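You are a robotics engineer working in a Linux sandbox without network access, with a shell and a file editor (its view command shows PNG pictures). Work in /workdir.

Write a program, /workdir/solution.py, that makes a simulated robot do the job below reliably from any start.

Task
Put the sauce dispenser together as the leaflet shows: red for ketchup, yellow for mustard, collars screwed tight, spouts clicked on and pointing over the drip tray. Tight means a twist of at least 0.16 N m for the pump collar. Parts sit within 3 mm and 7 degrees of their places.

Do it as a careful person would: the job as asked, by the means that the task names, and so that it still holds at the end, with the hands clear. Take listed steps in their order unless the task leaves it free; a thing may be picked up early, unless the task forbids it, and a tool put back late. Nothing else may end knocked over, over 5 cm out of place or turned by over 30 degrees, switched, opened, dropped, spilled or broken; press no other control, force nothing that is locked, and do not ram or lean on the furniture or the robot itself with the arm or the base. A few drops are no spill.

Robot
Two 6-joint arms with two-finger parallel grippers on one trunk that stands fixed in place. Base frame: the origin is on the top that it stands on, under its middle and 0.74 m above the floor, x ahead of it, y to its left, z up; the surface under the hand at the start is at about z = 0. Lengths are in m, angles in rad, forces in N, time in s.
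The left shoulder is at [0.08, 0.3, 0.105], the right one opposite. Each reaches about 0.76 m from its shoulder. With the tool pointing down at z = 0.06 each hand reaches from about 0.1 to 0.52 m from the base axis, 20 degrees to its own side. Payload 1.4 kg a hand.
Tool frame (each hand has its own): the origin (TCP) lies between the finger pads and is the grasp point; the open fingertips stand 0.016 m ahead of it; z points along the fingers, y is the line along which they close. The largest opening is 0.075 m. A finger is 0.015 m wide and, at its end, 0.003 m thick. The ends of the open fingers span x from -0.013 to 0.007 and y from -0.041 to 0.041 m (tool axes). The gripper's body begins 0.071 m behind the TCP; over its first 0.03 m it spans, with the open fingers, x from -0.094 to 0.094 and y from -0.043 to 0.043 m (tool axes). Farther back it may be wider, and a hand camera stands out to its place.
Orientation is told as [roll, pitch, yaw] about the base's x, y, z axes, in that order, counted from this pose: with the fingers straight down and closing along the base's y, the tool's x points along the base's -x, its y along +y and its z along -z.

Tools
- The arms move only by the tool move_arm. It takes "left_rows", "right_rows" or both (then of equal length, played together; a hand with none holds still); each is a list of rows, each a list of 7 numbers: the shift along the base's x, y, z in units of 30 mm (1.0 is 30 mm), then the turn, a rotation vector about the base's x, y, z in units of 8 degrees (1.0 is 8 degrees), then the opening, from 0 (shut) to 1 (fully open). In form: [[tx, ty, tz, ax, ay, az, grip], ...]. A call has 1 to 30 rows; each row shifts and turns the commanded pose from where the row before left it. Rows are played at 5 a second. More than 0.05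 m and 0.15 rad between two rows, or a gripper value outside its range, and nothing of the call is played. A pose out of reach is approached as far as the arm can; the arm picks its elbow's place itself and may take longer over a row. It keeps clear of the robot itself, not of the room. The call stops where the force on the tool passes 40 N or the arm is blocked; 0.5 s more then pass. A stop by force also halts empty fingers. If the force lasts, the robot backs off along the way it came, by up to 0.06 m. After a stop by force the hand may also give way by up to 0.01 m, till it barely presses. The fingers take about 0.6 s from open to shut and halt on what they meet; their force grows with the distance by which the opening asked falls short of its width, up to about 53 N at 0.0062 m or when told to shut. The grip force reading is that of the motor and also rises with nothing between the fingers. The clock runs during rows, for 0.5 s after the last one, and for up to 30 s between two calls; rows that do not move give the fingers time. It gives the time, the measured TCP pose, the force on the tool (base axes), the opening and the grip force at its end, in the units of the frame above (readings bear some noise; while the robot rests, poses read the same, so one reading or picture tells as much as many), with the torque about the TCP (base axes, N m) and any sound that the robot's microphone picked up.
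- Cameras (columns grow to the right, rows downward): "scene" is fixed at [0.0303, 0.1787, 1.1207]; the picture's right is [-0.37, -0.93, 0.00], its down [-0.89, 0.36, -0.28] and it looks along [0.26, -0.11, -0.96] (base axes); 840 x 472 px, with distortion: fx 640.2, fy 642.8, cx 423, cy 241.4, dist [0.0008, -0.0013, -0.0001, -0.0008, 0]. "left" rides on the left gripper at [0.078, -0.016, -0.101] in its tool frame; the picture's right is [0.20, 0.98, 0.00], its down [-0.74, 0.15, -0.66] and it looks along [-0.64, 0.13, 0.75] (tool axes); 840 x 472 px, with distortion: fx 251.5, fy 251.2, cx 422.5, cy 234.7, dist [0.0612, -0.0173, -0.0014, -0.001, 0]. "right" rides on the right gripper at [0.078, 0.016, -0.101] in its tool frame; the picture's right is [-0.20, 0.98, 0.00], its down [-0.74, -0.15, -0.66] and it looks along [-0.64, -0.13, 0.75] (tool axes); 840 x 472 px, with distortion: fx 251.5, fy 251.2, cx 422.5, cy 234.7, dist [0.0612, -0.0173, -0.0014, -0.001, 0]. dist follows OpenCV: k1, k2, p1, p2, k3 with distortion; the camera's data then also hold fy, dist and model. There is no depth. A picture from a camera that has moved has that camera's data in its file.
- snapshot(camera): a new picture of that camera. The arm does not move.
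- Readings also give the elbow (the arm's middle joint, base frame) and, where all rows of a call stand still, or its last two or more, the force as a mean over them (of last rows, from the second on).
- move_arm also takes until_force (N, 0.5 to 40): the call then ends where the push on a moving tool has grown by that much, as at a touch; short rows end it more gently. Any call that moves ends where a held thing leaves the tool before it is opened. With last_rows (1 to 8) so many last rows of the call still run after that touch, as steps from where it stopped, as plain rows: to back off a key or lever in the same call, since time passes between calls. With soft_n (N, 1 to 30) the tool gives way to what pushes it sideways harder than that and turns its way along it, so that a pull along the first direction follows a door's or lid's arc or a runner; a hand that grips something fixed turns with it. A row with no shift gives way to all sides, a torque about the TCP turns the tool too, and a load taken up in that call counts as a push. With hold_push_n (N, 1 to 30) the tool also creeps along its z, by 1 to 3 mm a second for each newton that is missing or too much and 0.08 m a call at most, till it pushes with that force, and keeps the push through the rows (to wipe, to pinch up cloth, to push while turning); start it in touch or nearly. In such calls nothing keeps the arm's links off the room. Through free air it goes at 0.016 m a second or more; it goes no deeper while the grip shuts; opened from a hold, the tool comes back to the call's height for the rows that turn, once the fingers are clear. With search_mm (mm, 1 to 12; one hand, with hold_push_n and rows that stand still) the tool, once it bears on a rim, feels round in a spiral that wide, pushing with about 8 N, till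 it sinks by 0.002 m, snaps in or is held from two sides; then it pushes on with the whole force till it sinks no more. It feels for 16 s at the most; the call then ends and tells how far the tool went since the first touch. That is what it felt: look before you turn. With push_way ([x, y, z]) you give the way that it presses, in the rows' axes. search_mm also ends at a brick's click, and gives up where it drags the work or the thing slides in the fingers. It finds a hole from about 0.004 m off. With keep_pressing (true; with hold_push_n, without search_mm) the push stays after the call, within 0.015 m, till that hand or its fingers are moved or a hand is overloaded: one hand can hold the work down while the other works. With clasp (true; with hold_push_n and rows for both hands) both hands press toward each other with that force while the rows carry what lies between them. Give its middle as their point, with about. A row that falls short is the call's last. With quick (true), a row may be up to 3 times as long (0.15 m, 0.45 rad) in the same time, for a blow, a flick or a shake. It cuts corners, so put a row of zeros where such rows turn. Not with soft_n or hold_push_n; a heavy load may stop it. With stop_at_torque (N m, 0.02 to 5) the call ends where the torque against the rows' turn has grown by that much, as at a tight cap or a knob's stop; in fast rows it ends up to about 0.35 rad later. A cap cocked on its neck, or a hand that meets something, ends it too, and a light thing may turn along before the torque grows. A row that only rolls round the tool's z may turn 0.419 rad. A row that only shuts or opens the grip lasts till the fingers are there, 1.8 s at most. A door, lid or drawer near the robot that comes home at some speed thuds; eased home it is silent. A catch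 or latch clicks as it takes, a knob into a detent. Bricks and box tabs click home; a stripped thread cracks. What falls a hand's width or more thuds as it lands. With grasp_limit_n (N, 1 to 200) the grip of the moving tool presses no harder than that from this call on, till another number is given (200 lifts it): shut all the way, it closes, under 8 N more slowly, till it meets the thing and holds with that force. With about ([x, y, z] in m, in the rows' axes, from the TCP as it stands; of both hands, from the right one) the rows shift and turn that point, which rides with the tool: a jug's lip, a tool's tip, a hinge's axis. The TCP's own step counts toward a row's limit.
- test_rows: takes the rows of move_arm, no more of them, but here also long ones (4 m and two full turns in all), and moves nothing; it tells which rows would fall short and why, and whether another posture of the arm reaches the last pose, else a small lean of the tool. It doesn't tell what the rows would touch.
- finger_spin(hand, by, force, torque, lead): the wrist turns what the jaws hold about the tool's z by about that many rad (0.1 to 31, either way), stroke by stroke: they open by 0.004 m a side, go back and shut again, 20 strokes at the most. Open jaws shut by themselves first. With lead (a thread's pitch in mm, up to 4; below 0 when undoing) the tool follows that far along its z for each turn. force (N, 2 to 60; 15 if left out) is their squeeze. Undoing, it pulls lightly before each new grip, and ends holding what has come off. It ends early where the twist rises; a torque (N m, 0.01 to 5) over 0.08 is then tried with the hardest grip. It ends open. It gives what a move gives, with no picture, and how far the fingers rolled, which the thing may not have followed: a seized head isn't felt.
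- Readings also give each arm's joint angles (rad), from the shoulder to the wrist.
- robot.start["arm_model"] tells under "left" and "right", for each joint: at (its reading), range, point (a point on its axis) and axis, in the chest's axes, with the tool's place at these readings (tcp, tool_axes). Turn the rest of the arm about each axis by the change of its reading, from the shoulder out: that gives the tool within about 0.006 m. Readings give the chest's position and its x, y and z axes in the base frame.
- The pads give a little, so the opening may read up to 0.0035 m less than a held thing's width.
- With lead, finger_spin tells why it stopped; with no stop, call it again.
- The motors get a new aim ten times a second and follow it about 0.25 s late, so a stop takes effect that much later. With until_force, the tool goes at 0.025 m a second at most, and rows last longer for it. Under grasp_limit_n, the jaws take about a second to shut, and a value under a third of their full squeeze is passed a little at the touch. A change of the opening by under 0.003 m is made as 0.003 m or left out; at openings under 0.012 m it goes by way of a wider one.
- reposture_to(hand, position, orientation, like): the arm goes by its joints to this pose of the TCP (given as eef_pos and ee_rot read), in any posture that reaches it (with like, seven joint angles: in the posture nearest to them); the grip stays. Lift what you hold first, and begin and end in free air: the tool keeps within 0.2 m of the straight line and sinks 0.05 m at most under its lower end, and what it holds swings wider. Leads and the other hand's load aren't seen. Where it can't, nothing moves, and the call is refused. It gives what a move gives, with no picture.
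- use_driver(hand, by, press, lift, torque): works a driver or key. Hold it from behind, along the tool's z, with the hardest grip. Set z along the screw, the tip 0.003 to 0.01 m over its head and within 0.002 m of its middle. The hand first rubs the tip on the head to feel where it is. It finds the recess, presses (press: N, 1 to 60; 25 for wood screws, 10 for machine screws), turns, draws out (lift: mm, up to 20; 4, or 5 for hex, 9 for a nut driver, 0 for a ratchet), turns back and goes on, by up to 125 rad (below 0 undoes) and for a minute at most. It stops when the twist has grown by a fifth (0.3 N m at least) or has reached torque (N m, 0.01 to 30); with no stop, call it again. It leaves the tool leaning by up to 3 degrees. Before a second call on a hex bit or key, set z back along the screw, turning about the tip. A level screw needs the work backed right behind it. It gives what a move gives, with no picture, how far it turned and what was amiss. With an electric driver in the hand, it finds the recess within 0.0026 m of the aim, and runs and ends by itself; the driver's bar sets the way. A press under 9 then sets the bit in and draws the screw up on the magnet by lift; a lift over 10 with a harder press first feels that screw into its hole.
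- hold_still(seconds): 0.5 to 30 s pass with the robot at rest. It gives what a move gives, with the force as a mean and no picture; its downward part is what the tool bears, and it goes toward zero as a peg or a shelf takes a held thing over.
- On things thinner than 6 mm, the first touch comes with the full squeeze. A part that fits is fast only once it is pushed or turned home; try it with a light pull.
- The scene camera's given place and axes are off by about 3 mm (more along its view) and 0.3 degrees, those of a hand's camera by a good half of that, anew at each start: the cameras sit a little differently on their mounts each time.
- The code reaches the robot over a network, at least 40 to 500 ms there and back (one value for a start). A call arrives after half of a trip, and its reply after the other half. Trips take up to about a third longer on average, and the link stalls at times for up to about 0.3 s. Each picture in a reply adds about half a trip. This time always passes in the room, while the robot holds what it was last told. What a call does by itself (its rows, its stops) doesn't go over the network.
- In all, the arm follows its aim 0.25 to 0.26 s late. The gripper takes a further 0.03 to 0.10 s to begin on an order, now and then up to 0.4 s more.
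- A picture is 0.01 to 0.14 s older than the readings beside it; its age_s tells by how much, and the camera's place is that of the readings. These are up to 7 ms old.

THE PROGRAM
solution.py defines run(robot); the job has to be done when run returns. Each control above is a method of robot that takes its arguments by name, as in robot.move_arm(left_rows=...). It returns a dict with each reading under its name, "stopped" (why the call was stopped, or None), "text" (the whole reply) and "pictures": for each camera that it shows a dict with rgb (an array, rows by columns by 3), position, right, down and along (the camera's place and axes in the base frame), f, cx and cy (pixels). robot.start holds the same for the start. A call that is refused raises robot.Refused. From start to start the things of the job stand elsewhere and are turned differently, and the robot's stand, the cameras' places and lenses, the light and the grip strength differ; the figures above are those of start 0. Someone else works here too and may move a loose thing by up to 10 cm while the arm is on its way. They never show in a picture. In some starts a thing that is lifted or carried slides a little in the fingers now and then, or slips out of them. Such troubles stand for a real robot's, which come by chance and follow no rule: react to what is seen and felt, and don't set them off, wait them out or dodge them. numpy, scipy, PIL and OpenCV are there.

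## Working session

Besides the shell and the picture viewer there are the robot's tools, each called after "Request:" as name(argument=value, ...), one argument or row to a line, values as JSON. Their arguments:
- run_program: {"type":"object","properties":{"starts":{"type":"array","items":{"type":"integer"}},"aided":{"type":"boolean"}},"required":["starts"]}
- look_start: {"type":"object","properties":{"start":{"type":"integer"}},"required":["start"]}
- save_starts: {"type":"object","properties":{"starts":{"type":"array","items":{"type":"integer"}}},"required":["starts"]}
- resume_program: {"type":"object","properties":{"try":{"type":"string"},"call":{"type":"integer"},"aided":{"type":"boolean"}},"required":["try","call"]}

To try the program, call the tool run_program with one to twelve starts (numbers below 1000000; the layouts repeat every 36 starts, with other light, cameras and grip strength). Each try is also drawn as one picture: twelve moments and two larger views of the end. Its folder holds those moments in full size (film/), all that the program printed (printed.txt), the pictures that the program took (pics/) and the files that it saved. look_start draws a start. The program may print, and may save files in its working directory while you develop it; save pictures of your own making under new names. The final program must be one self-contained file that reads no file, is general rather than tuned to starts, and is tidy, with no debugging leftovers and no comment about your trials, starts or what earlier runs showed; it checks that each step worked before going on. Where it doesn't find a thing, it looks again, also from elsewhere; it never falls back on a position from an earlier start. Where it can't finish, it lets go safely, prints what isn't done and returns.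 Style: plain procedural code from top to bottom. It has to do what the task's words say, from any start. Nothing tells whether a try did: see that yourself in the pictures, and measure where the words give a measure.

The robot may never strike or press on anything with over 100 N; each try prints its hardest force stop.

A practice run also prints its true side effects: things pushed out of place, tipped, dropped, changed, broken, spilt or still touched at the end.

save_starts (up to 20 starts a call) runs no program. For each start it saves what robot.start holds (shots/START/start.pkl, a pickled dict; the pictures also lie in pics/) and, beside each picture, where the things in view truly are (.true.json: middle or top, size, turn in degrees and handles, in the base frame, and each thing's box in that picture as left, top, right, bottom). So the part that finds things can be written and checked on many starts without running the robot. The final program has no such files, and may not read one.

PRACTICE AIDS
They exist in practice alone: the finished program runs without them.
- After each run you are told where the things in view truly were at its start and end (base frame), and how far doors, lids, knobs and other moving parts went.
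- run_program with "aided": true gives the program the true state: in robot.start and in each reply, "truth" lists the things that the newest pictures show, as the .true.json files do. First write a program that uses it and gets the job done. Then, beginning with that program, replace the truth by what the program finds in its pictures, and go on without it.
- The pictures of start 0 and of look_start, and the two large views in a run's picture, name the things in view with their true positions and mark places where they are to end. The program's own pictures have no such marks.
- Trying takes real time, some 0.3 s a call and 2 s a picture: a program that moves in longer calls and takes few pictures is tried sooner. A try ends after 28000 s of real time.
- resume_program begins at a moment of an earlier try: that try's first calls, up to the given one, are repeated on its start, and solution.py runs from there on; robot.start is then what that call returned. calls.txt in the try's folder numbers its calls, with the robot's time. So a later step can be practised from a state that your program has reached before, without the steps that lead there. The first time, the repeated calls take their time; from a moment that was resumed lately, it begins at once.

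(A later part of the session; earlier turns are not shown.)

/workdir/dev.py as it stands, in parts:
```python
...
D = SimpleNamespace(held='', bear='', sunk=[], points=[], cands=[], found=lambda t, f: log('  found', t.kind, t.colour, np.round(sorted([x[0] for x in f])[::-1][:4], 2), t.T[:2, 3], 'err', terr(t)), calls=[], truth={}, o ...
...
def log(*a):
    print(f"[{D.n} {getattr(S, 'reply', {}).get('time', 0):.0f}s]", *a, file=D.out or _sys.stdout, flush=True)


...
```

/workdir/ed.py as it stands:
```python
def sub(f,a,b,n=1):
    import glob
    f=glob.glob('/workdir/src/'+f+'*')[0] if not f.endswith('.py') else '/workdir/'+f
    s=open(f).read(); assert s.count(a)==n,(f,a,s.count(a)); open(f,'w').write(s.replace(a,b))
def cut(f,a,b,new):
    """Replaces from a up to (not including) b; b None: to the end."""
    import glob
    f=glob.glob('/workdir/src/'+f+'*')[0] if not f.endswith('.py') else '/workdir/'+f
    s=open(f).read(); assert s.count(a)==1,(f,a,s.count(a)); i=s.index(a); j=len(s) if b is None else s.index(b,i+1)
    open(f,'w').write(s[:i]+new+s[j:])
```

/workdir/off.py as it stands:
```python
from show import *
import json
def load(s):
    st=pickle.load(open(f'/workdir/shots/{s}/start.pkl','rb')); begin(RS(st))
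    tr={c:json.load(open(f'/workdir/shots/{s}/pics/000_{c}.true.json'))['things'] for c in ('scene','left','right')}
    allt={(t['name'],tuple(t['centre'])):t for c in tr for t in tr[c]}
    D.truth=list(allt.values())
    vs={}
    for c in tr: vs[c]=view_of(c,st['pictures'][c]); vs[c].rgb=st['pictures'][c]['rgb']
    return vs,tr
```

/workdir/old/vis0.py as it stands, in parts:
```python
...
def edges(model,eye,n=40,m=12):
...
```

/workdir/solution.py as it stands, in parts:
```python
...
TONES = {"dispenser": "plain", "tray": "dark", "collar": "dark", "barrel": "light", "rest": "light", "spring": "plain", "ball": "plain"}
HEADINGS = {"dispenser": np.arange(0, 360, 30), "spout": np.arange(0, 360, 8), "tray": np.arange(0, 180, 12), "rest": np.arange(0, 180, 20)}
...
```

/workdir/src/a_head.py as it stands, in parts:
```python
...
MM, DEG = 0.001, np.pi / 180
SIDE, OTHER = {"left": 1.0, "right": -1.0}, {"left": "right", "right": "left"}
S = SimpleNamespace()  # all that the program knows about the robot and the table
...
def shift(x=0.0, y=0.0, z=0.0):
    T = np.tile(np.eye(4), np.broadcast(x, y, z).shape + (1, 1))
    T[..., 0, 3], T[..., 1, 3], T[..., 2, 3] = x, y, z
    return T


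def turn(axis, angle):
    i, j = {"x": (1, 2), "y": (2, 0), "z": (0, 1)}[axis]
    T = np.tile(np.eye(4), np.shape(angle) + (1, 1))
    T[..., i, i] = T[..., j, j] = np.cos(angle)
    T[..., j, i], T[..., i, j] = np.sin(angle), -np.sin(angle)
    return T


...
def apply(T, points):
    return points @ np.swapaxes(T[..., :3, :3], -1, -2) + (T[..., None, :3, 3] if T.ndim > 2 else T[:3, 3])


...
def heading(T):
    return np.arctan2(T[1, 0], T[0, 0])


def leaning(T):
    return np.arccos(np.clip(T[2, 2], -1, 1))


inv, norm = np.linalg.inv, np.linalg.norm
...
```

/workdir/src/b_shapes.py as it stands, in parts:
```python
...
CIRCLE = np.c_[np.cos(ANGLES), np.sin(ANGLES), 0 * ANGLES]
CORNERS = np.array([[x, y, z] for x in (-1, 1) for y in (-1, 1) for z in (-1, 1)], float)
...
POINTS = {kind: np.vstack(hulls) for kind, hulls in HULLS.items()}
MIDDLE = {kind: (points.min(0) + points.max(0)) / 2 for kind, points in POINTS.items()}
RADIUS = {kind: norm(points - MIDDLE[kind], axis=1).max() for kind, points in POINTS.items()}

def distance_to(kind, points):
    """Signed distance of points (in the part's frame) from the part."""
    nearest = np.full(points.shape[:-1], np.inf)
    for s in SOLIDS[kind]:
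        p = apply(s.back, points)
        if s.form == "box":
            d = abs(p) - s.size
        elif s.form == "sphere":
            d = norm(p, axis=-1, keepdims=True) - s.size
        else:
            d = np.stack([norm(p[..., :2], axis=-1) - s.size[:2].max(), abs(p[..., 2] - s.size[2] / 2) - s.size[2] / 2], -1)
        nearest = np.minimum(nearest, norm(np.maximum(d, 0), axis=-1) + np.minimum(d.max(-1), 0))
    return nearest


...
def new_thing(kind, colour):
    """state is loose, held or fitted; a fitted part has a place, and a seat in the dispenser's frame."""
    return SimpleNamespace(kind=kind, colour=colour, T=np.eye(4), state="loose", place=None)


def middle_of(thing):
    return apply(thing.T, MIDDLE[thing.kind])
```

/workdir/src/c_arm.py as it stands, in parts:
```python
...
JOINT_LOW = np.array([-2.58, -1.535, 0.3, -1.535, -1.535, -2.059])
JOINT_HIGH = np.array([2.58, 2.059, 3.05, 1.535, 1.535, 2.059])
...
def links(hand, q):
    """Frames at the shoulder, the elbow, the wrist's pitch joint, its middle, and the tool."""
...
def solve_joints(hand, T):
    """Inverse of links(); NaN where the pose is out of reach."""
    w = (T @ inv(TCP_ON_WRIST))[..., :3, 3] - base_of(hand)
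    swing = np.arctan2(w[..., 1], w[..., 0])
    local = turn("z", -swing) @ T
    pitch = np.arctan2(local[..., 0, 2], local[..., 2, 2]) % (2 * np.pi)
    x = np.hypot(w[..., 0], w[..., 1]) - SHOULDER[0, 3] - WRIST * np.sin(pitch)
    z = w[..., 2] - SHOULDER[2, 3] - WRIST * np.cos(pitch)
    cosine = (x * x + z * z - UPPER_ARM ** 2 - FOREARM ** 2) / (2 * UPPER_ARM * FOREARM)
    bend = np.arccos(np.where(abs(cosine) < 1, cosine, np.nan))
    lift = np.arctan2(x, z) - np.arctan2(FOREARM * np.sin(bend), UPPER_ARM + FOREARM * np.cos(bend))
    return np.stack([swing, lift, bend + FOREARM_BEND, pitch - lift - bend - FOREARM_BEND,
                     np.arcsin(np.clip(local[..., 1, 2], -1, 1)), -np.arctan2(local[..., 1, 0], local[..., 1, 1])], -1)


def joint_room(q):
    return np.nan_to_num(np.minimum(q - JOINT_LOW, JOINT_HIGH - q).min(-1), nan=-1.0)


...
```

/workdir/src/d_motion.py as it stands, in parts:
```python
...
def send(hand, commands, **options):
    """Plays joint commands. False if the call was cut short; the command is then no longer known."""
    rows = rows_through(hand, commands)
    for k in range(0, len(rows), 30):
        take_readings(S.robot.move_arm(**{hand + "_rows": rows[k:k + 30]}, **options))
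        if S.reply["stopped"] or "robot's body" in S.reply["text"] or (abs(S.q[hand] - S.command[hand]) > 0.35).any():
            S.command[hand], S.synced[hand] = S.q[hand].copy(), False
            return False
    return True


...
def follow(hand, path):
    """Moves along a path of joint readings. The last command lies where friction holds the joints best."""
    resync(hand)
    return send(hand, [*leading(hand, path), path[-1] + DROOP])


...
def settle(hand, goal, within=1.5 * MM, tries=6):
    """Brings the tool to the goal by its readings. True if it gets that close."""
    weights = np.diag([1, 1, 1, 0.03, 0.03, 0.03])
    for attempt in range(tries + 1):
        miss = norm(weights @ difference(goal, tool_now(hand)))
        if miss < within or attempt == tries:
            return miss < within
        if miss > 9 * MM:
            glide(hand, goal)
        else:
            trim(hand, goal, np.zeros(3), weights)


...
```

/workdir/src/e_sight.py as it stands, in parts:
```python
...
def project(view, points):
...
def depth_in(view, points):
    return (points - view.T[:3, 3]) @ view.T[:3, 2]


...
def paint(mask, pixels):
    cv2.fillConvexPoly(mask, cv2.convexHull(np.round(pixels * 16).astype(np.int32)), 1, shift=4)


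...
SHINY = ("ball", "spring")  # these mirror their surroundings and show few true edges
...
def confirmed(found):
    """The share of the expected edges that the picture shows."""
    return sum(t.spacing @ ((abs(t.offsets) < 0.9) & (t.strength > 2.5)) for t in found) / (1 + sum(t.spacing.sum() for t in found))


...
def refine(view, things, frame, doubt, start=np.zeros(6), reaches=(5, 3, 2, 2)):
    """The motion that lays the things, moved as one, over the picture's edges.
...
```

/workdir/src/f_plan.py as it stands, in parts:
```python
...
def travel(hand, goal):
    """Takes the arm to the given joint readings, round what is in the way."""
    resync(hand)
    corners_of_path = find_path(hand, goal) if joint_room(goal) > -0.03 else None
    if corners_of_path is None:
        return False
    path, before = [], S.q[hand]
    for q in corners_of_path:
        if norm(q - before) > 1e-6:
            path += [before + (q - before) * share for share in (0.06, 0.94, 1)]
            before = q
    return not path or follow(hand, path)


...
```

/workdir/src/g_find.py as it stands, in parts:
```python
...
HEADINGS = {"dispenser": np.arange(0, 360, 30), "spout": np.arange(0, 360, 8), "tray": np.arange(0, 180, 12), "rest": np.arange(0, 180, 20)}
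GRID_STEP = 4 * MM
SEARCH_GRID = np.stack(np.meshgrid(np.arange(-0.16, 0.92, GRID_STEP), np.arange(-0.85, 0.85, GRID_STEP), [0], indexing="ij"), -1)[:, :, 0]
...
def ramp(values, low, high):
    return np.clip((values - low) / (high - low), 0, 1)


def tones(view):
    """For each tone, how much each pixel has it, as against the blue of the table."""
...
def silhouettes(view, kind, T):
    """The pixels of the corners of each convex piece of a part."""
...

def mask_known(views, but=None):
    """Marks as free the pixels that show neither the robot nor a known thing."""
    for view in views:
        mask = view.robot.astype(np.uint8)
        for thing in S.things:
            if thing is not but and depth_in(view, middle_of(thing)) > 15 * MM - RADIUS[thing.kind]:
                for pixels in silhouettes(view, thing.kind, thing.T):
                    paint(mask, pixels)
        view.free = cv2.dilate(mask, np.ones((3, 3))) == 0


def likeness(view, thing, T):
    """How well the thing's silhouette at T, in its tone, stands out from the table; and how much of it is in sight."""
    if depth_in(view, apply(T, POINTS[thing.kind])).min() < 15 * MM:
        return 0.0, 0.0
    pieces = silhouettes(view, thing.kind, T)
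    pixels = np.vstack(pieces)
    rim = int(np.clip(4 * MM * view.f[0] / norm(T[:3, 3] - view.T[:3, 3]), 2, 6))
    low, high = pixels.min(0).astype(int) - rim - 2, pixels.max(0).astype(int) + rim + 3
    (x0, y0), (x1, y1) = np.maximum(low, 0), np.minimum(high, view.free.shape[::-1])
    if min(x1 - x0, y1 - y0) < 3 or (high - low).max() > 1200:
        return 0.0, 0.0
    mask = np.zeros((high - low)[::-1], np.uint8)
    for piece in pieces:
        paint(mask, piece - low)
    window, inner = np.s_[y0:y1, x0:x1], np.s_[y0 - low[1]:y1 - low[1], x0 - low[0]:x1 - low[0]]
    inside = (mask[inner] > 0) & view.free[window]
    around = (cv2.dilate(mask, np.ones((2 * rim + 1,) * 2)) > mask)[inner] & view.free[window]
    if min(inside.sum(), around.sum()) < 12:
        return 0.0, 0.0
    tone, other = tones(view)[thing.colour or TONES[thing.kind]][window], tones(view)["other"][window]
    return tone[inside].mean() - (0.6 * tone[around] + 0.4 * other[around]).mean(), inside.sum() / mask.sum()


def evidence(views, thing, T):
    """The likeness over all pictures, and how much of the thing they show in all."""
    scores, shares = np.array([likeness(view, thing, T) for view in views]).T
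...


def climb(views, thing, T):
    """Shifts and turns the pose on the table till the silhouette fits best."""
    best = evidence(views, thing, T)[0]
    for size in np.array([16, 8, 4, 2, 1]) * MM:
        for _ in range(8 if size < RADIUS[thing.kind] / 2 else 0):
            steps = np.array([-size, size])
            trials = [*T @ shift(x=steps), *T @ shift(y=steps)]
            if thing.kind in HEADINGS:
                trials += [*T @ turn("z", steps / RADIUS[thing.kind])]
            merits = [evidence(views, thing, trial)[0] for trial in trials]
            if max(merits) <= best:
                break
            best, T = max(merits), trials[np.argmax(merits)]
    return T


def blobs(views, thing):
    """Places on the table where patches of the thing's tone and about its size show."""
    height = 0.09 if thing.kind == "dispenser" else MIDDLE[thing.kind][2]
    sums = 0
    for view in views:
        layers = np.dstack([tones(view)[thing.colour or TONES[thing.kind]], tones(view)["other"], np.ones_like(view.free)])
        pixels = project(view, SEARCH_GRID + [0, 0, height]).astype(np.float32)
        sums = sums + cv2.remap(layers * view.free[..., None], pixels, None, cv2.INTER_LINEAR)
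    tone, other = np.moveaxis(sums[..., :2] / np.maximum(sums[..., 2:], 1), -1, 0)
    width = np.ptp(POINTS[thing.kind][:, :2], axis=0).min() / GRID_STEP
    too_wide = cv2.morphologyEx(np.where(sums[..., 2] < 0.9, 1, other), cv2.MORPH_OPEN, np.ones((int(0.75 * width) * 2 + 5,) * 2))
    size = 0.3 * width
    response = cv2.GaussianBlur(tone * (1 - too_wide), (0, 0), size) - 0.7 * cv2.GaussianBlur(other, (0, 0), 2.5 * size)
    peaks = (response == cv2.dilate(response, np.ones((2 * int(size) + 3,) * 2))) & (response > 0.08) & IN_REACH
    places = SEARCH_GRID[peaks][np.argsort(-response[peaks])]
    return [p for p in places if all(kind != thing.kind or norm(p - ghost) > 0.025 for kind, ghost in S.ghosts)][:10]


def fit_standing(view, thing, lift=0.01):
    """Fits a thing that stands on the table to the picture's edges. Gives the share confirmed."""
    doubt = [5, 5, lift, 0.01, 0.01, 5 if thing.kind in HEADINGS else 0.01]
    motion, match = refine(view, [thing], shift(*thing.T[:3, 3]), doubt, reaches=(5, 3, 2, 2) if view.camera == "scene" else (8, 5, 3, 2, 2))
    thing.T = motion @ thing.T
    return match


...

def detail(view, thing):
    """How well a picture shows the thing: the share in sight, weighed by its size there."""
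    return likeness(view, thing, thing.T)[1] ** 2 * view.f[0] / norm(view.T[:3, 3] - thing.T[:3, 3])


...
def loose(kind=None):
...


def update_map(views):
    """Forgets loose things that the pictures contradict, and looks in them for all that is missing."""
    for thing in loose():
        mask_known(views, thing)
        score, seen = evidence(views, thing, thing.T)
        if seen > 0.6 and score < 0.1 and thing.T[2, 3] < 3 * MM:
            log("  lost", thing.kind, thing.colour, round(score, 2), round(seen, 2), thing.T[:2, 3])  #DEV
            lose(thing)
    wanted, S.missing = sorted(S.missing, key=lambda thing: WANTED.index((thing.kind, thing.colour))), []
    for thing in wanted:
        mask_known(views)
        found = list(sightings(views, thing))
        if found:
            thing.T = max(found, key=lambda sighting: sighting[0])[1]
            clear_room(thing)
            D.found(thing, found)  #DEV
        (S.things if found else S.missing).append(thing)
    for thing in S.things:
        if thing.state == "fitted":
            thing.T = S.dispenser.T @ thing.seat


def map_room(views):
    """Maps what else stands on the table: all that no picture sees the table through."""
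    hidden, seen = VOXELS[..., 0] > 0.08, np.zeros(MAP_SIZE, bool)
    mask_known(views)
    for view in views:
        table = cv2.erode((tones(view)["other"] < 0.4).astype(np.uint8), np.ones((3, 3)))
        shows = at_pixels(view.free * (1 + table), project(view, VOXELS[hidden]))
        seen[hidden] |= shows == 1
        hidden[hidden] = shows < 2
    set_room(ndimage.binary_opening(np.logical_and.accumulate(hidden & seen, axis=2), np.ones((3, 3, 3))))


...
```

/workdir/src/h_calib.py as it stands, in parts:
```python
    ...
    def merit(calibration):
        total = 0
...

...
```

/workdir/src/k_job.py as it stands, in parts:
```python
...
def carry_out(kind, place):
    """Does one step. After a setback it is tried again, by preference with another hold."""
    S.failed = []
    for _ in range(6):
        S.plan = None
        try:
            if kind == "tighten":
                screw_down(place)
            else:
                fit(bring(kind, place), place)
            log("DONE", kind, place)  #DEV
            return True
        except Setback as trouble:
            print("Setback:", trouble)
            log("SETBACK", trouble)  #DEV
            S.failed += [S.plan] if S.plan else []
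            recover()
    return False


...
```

View /workdir/v/a.png

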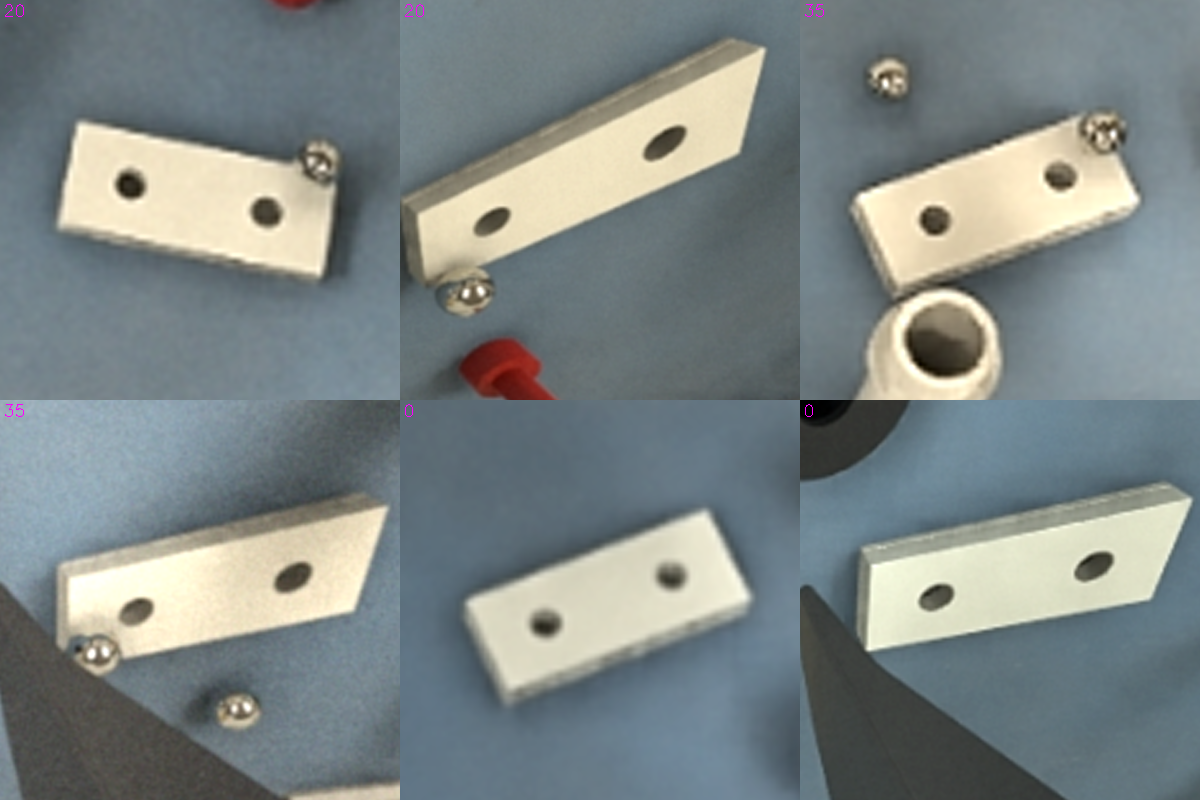

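```bash
cd /workdir && cp -r src old/src_021 && python3 - <<'E'
from ed import *
# ---- arms, motion
sub('c','"""Inverse of links(); NaN where the pose is out of reach."""','"""Inverse of links(). For a pose out of reach, the elbow comes out beyond its range."""')
sub('c','np.arccos(np.where(abs(cosine) < 1, cosine, np.nan))','np.arccos(np.clip(cosine, -1, 1))')
sub('c','np.nan_to_num(np.minimum(q - JOINT_LOW, JOINT_HIGH - q).min(-1), nan=-1.0)','np.minimum(q - JOINT_LOW, JOINT_HIGH - q).min(-1)')
cut('d','        if S.reply["stopped"] or "robot','    return True','''        if S.reply["stopped"] or "would meet" in S.reply["text"] or (abs(S.q[hand] - S.command[hand]) > 0.35).any():
            S.command, S.synced = dict(S.q), dict.fromkeys(SIDE, False)
            return False
''')
sub('d','''        if miss > 9 * MM:
            glide''','''        S.synced[hand] &= attempt != 3
        if miss > 9 * MM:
            glide''')
sub('f','''    return not path or follow(hand, path)
''','''    arrived = not path or follow(hand, path)
    S.synced[hand] = False  # the command drifts in long, fast moves
    return arrived
''')
# ---- shapes
sub('b','''def distance_to(kind''','''def on_its_side(kind, slope):
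    T = turn("y", (90 - slope) * DEG) @ shift(*-MIDDLE[kind])
    return shift(z=-apply(T, POINTS[kind])[:, 2].min()) @ T


LYING = {kind: on_its_side(kind, slope) for kind, slope in (("barrel", 3.9), ("plunger", -5.7), ("spring", 0), ("collar", 0))}


def distance_to(kind''')
sub('b','state="loose", place=None)','state="loose", place=None, may_lie=False)')
sub('b','''    return apply(thing.T, MIDDLE[thing.kind])
''','''    return apply(thing.T, MIDDLE[thing.kind])


def lowest(thing):
    return apply(thing.T, POINTS[thing.kind])[:, 2].min()


def lying(T):
    return leaning(T) > 45 * DEG
''')
# ---- finding
cut('g','def mask_known(views, but=None):','def likeness','''def off_white(view, rest):
    """The pixels of the ball rest's top without its holes, and how much each pixel differs from that top's white."""
    top, holes = np.zeros((2, *view.robot.shape), np.uint8)
    paint(top, project(view, apply(rest.T, CORNERS * [0.049, 0.019, 0] + [0, 0, REST_TOP])))
    for x in (-25 * MM, 25 * MM):
        paint(holes, project(view, apply(rest.T, CIRCLE * 7 * MM + [x, 0, REST_TOP])))
    top, brightness = top > holes, np.log(view.image.mean(2) + 6)
    return top, np.where(top, ramp(np.median(brightness[top]) - brightness, 0.08, 0.3), 1) if top.any() else 1


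def mask_known(views, sought=None):
    """Marks as free the pixels that show neither the robot nor a known thing. For a ball, the top of its rest is like the table."""
    for view in views:
        mask, view.unlike = view.robot.astype(np.uint8), 1
        for thing in sorted(S.things, key=lambda thing: thing.kind != "rest"):
            if thing is not sought and depth_in(view, middle_of(thing)) > 15 * MM - RADIUS[thing.kind]:
                for pixels in silhouettes(view, thing.kind, thing.T):
                    paint(mask, pixels)
                if thing.kind == "rest" and sought and sought.kind == "ball":
                    top, view.unlike = off_white(view, thing)
                    mask[top & ~view.robot] = 0
        view.free = cv2.dilate(mask, np.ones((3, 3))) == 0
        view.tone = sought and tones(view)[sought.colour or TONES[sought.kind]] * view.unlike
        view.other = tones(view)["other"] * view.unlike


''')
sub('g','tone, other = tones(view)[thing.colour or TONES[thing.kind]][window], tones(view)["other"][window]','tone, other = view.tone[window], view.other[window]')
sub('g','np.dstack([tones(view)[thing.colour or TONES[thing.kind]], tones(view)["other"], np.ones_like(view.free)])','np.dstack([view.tone, view.other, np.ones_like(view.free)])')
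sub('g','GRID_STEP = 4 * MM','GRID_STEP, REST_TOP = 4 * MM, 14 * MM')
sub('g','''            steps = np.array([-size, size])
            trials = [*T @ shift(x=steps), *T @ shift(y=steps)]
            if thing.kind in HEADINGS:
                trials += [*T @ turn("z", steps / RADIUS[thing.kind])]
''','''            steps, frame = np.array([-size, size]), shift(*apply(T, MIDDLE[thing.kind])) @ turn("z", heading(T))
            moves = [*shift(x=steps), *shift(y=steps)]
            if thing.kind in HEADINGS or lying(T):
                moves += [*turn("z", steps / RADIUS[thing.kind])]
            trials = frame @ np.array(moves) @ inv(frame) @ T
''')
cut('g','def fit_standing','def detail','''def fit_resting(view, thing, lift=0.01):
    """Fits a thing that rests on a level top to the picture's edges. Gives the share confirmed."""
    doubt = [5, 5, lift, 0.01, 0.01, 5 if thing.kind in HEADINGS or lying(thing.T) else 0.01]
    motion, match = refine(view, [thing], shift(*middle_of(thing)), doubt, reaches=(5, 3, 2, 2) if view.camera == "scene" else (8, 5, 3, 2, 2))
    thing.T = motion @ thing.T
    return match


def likely_poses(views, thing):
    """Poses on the table, or for a ball on its rest, in which the thing looks more or less like the pictures; the best first."""
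    series = [turn("z", HEADINGS.get(thing.kind, np.zeros(1)) * DEG)]
    if thing.may_lie and thing.kind in LYING:
        series.append(turn("z", np.arange(0, 360, 15) * DEG) @ LYING[thing.kind])
    series = [shift(*place) @ poses for place in blobs(views, thing) for poses in series]
    if thing.kind == "ball":
        series += [rest.T @ shift(np.arange(-48, 49, 6) * MM, y * MM, REST_TOP) for rest in loose("rest") for y in range(-18, 19, 6)]
    starts = []
    for poses in series:
        merits = np.array([evidence(views, thing, T)[0] for T in poses])
        peaks = (merits >= np.roll(merits, 1)) & (merits >= np.roll(merits, -1)) | (thing is S.dispenser)
        starts += [(merit, T) for merit, T in zip(merits[peaks], poses[peaks]) if merit > 0.1]
    return [T for _, T in sorted(starts, key=lambda start: -start[0])]


def sightings(views, thing):
    """Poses at which the pictures may show the thing, each with its merit."""
    for start in likely_poses(views, thing)[:18 if thing is S.dispenser else 10 if thing.may_lie else 5]:
        thing.T, match = climb(views, thing, start), 0.6
        if thing.kind not in SHINY:
            match = fit_resting(max(views, key=lambda view: detail(view, thing)), thing)
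        score = evidence(views, thing, thing.T)[0]
        D.cands.append((thing.kind, thing.colour, score, match, thing.T))  #DEV
        if score > {"ball": 0.5, "spring": 0.35}.get(thing.kind, 0.27) and match > 0.4:
            yield score + match, thing.T


''')
sub('g','''        mask_known(views)
        found =''','''        mask_known(views, thing)
        found =''')
sub('g','''score < 0.1 and thing.T[2, 3] < 3 * MM:''','''score < 0.1 and lowest(thing) < 3.5 * MM:''')
sub('g','(tones(view)["other"] < 0.4)','(view.other < 0.4)')
E
cat t1.py; grep -n "size.*hole\|hole" -r shots/0/pics/000_scene.true.json | head -3
```

```text
from off import *
import time
res={}; t0=time.time()
D.found=lambda t,f:0
for s in [int(a) for a in sys.argv[1:]] or range(36):
    vs,tr=load(s); v=vs['scene']; out=[]; D.cands=[]
    D.truth=tr['scene']; tt=true_things()
    update_map([v])
    for t in S.things:
        e=terr(t); ok=e is not None and norm(e[:2])<16 and (len(e)<4 or abs(e[3])<8)
        mask_known([v],t); sc,sh=evidence([v],t,t.T)
        res.setdefault(t.kind,[]).append((ok,sc))
        if not ok: out.append(f"F:{t.kind[:4]}{sc:.2f}/{sh:.1f}"+(f"y{e[3]:.0f}" if e is not None and len(e)>3 and norm(e[:2])<60 else ''))
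    for k,T,x in tt:
        if not any(t.kind==k and norm(t.T[:2,3]-T[:2,3])<.016 for t in S.things):
            mask_known([v]); sh=likeness(v,new_thing(k,'red' if k in('plunger','spout') else None),T)[1]
            if sh>.45: out.append(f"M:{k[:4]}{sh:.1f}")
    if out: print(s,*out,end=' | ',flush=True)
print('\n',time.time()-t0)
for k,r in res.items():
    r=np.array(r); g=r[:,0]>0; print(k,g.sum(),np.percentile(r[g,1],[0,10,50]).round(2),end='; ')
```

```bash
cd /workdir && ls && wc -l src/*.py && cat build.py && cat src/a_head.py src/b_shapes.py
```

```text
an.py
ba.py
ba2.py
ba3.py
build.py
cal1.pkl
cal2.pkl
cal3.pkl
cal4.pkl
calib.py
cm.py
cp.py
crop.py
dev.py
ed.py
errm.py
exp.py
exp1.py
exp_old.py
hv.py
hx.py
hx2.py
jl.py
lg.py
lv.sh
maps.py
mont.py
off.py
old
picks.pkl
pics
pl.py
rel.py
runs
shots
show.py
solution.py
src
st.sh
start0
sv.py
t.py
t1.py
t2.py
t3.py
tr.py
v
why.py
   74 src/a_head.py
  167 src/b_shapes.py
  111 src/c_arm.py
  163 src/d_motion.py
  245 src/e_sight.py
  106 src/f_plan.py
  232 src/g_find.py
  118 src/h_calib.py
  122 src/i_grasp.py
  477 src/j_handle.py
  142 src/k_job.py
 1957 total
"""build.py final | dev [RUN CALL [function in exp.py]]"""
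import sys,glob
def source(dev,resume=None):
    s=''.join(open(f).read() for f in sorted(glob.glob('/workdir/src/*.py')))
    if not dev: return ''.join(l for l in s.splitlines(True) if '#DEV' not in l)
    return s+open('/workdir/dev.py').read()+f'\nRESUME = {resume!r}\n'+(open('/workdir/exp.py').read() if resume and len(resume)>2 else '')
if __name__=='__main__':
    a=sys.argv[2:]
    s=source(sys.argv[1]=='dev',(a[0],int(a[1]),*a[2:]) if a else None); compile(s,'solution.py','exec')
    open('/workdir/solution.py','w').write(s); print(len(s.splitlines()),'lines')
"""Assembles the sauce dispenser in the leaflet's order.

Poses are 4x4 matrices in a frame whose z = 0 is the table top. The scene camera maps
the table, the hand cameras calibrate the arms on that map, and every part is then
picked, lined up over its place by sight, fitted and checked.
"""
from itertools import combinations
from types import SimpleNamespace

import cv2
import numpy as np
from scipy import ndimage
from scipy.linalg import block_diag
from scipy.spatial.transform import Rotation

MM, DEG = 0.001, np.pi / 180
SIDE, OTHER = {"left": 1.0, "right": -1.0}, {"left": "right", "right": "left"}
S = SimpleNamespace()  # all that the program knows about the robot and the table


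# ---------------------------------------------------------------- geometry

def shift(x=0.0, y=0.0, z=0.0):
    T = np.tile(np.eye(4), np.broadcast(x, y, z).shape + (1, 1))
    T[..., 0, 3], T[..., 1, 3], T[..., 2, 3] = x, y, z
    return T


def turn(axis, angle):
    i, j = {"x": (1, 2), "y": (2, 0), "z": (0, 1)}[axis]
    T = np.tile(np.eye(4), np.shape(angle) + (1, 1))
    T[..., i, i] = T[..., j, j] = np.cos(angle)
    T[..., j, i], T[..., i, j] = np.sin(angle), -np.sin(angle)
    return T


def pose(place, axes):
    T = shift(*place)
    T[:3, :3] = axes
    return T


def apply(T, points):
    return points @ np.swapaxes(T[..., :3, :3], -1, -2) + (T[..., None, :3, 3] if T.ndim > 2 else T[:3, 3])


def nudged(T, step):
    """T shifted by step[:3] and turned about its own origin by step[3:], in the outer axes."""
    return pose(T[:3, 3] + step[:3], cv2.Rodrigues(np.array(step[3:], float))[0] @ T[:3, :3])


def difference(T, origin):
    """The step that nudges origin to T."""
    return np.r_[T[:3, 3] - origin[:3, 3], Rotation.from_matrix(T[:3, :3] @ origin[:3, :3].T).as_rotvec()]


def axes_along(direction):
    z = direction / norm(direction)
    x = np.cross([0, 1, 0] if abs(z[1]) < 0.9 else [1, 0, 0], z)
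    x /= norm(x)
    return np.array([x, np.cross(z, x), z]).T


def heading(T):
    return np.arctan2(T[1, 0], T[0, 0])


def leaning(T):
    return np.arccos(np.clip(T[2, 2], -1, 1))


inv, norm = np.linalg.inv, np.linalg.norm
DOWN = turn("y", np.pi)


# ---------------------------------------------------------------- the parts' shapes (mm)

def solid(form, T, size):
    return SimpleNamespace(form=form, T=T, back=inv(T), size=np.array(size, float) * MM)


def cylinder(radius, z0, z1, x=0, y=0, top=None):
    return solid("cylinder", shift(x * MM, y * MM, z0 * MM), [radius, top or radius, z1 - z0])


def tube(radius, a, b):
    along = np.subtract(b, a)
    return solid("cylinder", pose(np.multiply(a, MM), axes_along(along)), [radius, radius, norm(along)])


def box(low, high):
    return solid("box", shift(*np.add(low, high) / 2 * MM), np.subtract(high, low) / 2)


def ring(radius, z, x=0, y=0):
    return solid("ring", shift(x * MM, y * MM, z * MM), [radius])


def rim(x, y, z):
    return solid("rim", shift(z=z * MM), [x, y, 0])


SHAPES = {
    "dispenser": [box([-115, -18.4, 0], [115, 81.6, 90]), box([-99, -81.3, 0], [99, -18.4, 9])]
    + [s for x in (-60, 60) for s in (cylinder(24, 90, 104, x, 31.6), ring(18.4, 104, x, 31.6))],
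    "tray": [box([-93.6, -23.6, 2.5], [93.6, 23.6, 22]), rim(92, 22, 22)],
    "barrel": [cylinder(18, 2.3, 75), cylinder(23, 75, 79), cylinder(18, 79, 97), ring(13.9, 97),
               cylinder(15.8, 0, 2.3, top=18)],
    "ball": [solid("sphere", shift(z=9.5 * MM), [9.5])],
    "spring": [cylinder(12.7, 0.3, 39.7)],
    "plunger": [cylinder(10.8, 0, 2.3, top=13), cylinder(13, 2.3, 16), cylinder(6.8, 16, 78), cylinder(6.8, 78, 80, top=5)],
    "collar": [cylinder(29, 0, 18.7), cylinder(29, 18.7, 23, top=23.7), cylinder(23.7, 23, 40), ring(7.4, 40)],
    "spout": [cylinder(17, 0, 26), cylinder(17, 26, 30, top=14), tube(4.2, [0, 0, 19.5], [0, -73, 19.5]),
              tube(4.2, [0, -73, 19.5], [0, -81, 9.3])],
    "rest": [box([-50, -20, 0], [50, 20, 14])],
}
LABELS = {"red": box([-105, -18.7, 50], [-15, -18.4, 75]), "yellow": box([15, -18.7, 50], [105, -18.4, 75])}
SHAPES["dispenser"] += LABELS.values()
PLACES = {"front": shift(0, -51.5 * MM), "red": shift(-60 * MM, 31.6 * MM), "yellow": shift(60 * MM, 31.6 * MM)}

ANGLES = (np.arange(48) + 0.5) * 2 * np.pi / 48
CIRCLE = np.c_[np.cos(ANGLES), np.sin(ANGLES), 0 * ANGLES]
CORNERS = np.array([[x, y, z] for x in (-1, 1) for y in (-1, 1) for z in (-1, 1)], float)
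BOX_EDGES = [(a, b) for a in CORNERS for b in CORNERS if (b >= a).all() and (b - a).sum() == 2]
RIM_EDGES = [(a, b) for a, b in BOX_EDGES if b[2] < 0]


def corners(s):
    """Points whose convex hull is the solid."""
    if s.form == "box":
        return apply(s.T, np.vstack([np.linspace(a, b, 9) for a, b in BOX_EDGES]) * s.size)
    if s.form == "sphere":
        return apply(s.T, np.vstack([CIRCLE[::3] * np.cos(a) + [0, 0, np.sin(a)] for a in np.arange(-3, 4) / 2]) * s.size)
    return apply(s.T, np.vstack([CIRCLE[::2] * s.size[0], CIRCLE[::2] * s.size[1] + [0, 0, s.size[2]]]))


SOLIDS = {kind: [s for s in shape if s.form not in ("ring", "rim")] for kind, shape in SHAPES.items()}  # the others are mere edges
HULLS = {kind: [corners(s) for s in solids] for kind, solids in SOLIDS.items()}
POINTS = {kind: np.vstack(hulls) for kind, hulls in HULLS.items()}
MIDDLE = {kind: (points.min(0) + points.max(0)) / 2 for kind, points in POINTS.items()}
RADIUS = {kind: norm(points - MIDDLE[kind], axis=1).max() for kind, points in POINTS.items()}


def on_its_side(kind, slope):
    T = turn("y", (90 - slope) * DEG) @ shift(*-MIDDLE[kind])
    return shift(z=-apply(T, POINTS[kind])[:, 2].min()) @ T


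LYING = {kind: on_its_side(kind, slope) for kind, slope in (("barrel", 3.9), ("plunger", -5.7), ("spring", 0), ("collar", 0))}


def distance_to(kind, points):
    """Signed distance of points (in the part's frame) from the part."""
    nearest = np.full(points.shape[:-1], np.inf)
    for s in SOLIDS[kind]:
        p = apply(s.back, points)
        if s.form == "box":
            d = abs(p) - s.size
        elif s.form == "sphere":
            d = norm(p, axis=-1, keepdims=True) - s.size
        else:
            d = np.stack([norm(p[..., :2], axis=-1) - s.size[:2].max(), abs(p[..., 2] - s.size[2] / 2) - s.size[2] / 2], -1)
        nearest = np.minimum(nearest, norm(np.maximum(d, 0), axis=-1) + np.minimum(d.max(-1), 0))
    return nearest


def hides(kind, points, eye):
    """Which points the part hides from the eye (all in the part's frame)."""
    hidden = np.zeros(len(points), bool)
    for s in SOLIDS[kind]:
        p = apply(s.back, points)
        ray = apply(s.back, eye) - p + 1e-12
        enter, leave = np.zeros(len(p)), np.ones(len(p))
        slabs = []
        if s.form == "box":
            slabs = [(k, 2e-5 - s.size[k], s.size[k] - 2e-5) for k in range(3)]
        else:
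            n = 3 if s.form == "sphere" else 2
            a, b = (ray[:, :n] ** 2).sum(1), (p[:, :n] * ray[:, :n]).sum(1)
            root = np.sqrt(np.maximum(b * b - a * ((p[:, :n] ** 2).sum(1) - (s.size[:2].min() - 2e-4) ** 2), 0))
            enter, leave = np.maximum(enter, (-b - root) / a), np.minimum(leave, (root - b) / a)
            if n == 2:
                slabs = [(2, 2e-5, s.size[2] - 2e-5)]
        for k, low, high in slabs:
            t0, t1 = (low - p[:, k]) / ray[:, k], (high - p[:, k]) / ray[:, k]
            enter, leave = np.maximum(enter, np.minimum(t0, t1)), np.minimum(leave, np.maximum(t0, t1))
        hidden |= leave > enter + 1e-6
    return hidden


def mirrored_horizon(eye):
    """On a mirror ball of radius 1: the border of the part that doesn't show the table."""
    normals = eye / norm(eye) + CIRCLE
    return normals / norm(normals, axis=1, keepdims=True)


def outline(kind, eye):
    """The part's edges and silhouette as seen from the eye: points, and steps to their neighbours."""
    points, steps = [], []
    for s in SHAPES[kind]:
        e = apply(s.back, eye)
        rings, lines = [], []
        if s.form == "ring":
            rings = [CIRCLE * s.size]
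        elif s.form == "sphere":
            rings = [mirrored_horizon(e) * s.size]
        elif s.form in ("box", "rim"):
            lines = np.array(BOX_EDGES if s.form == "box" else RIM_EDGES) * s.size
        else:
            rings = [CIRCLE * s.size[0], CIRCLE * s.size[1] + [0, 0, s.size[2]]]
            for side in (-1, 1):
                a = np.arctan2(e[1], e[0]) + side * np.arccos(min(1, s.size[0] / (norm(e[:2]) + 1e-9)))
                out = np.array([np.cos(a), np.sin(a), 0])
                lines.append((out * s.size[0], out * s.size[1] + [0, 0, s.size[2]]))
        for r in rings:
            points.append(apply(s.T, r))
            steps.append((np.roll(r, -1, 0) - np.roll(r, 1, 0)) / 2 @ s.T[:3, :3].T)
        for a, b in lines:
            n = min(int(norm(b - a) / (2.5 * MM)), 40)
            if n:
                points.append(apply(s.T, a + (b - a) * (np.arange(n)[:, None] + 0.5) / n))
                steps.append(np.tile(s.T[:3, :3] @ (b - a) / n, (n, 1)))
    return np.vstack(points), np.vstack(steps)


def new_thing(kind, colour):
    """state is loose, held or fitted; a fitted part has a place, and a seat in the dispenser's frame."""
    return SimpleNamespace(kind=kind, colour=colour, T=np.eye(4), state="loose", place=None, may_lie=False)


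def middle_of(thing):
    return apply(thing.T, MIDDLE[thing.kind])


def lowest(thing):
    return apply(thing.T, POINTS[thing.kind])[:, 2].min()


def lying(T):
    return leaning(T) > 45 * DEG
```

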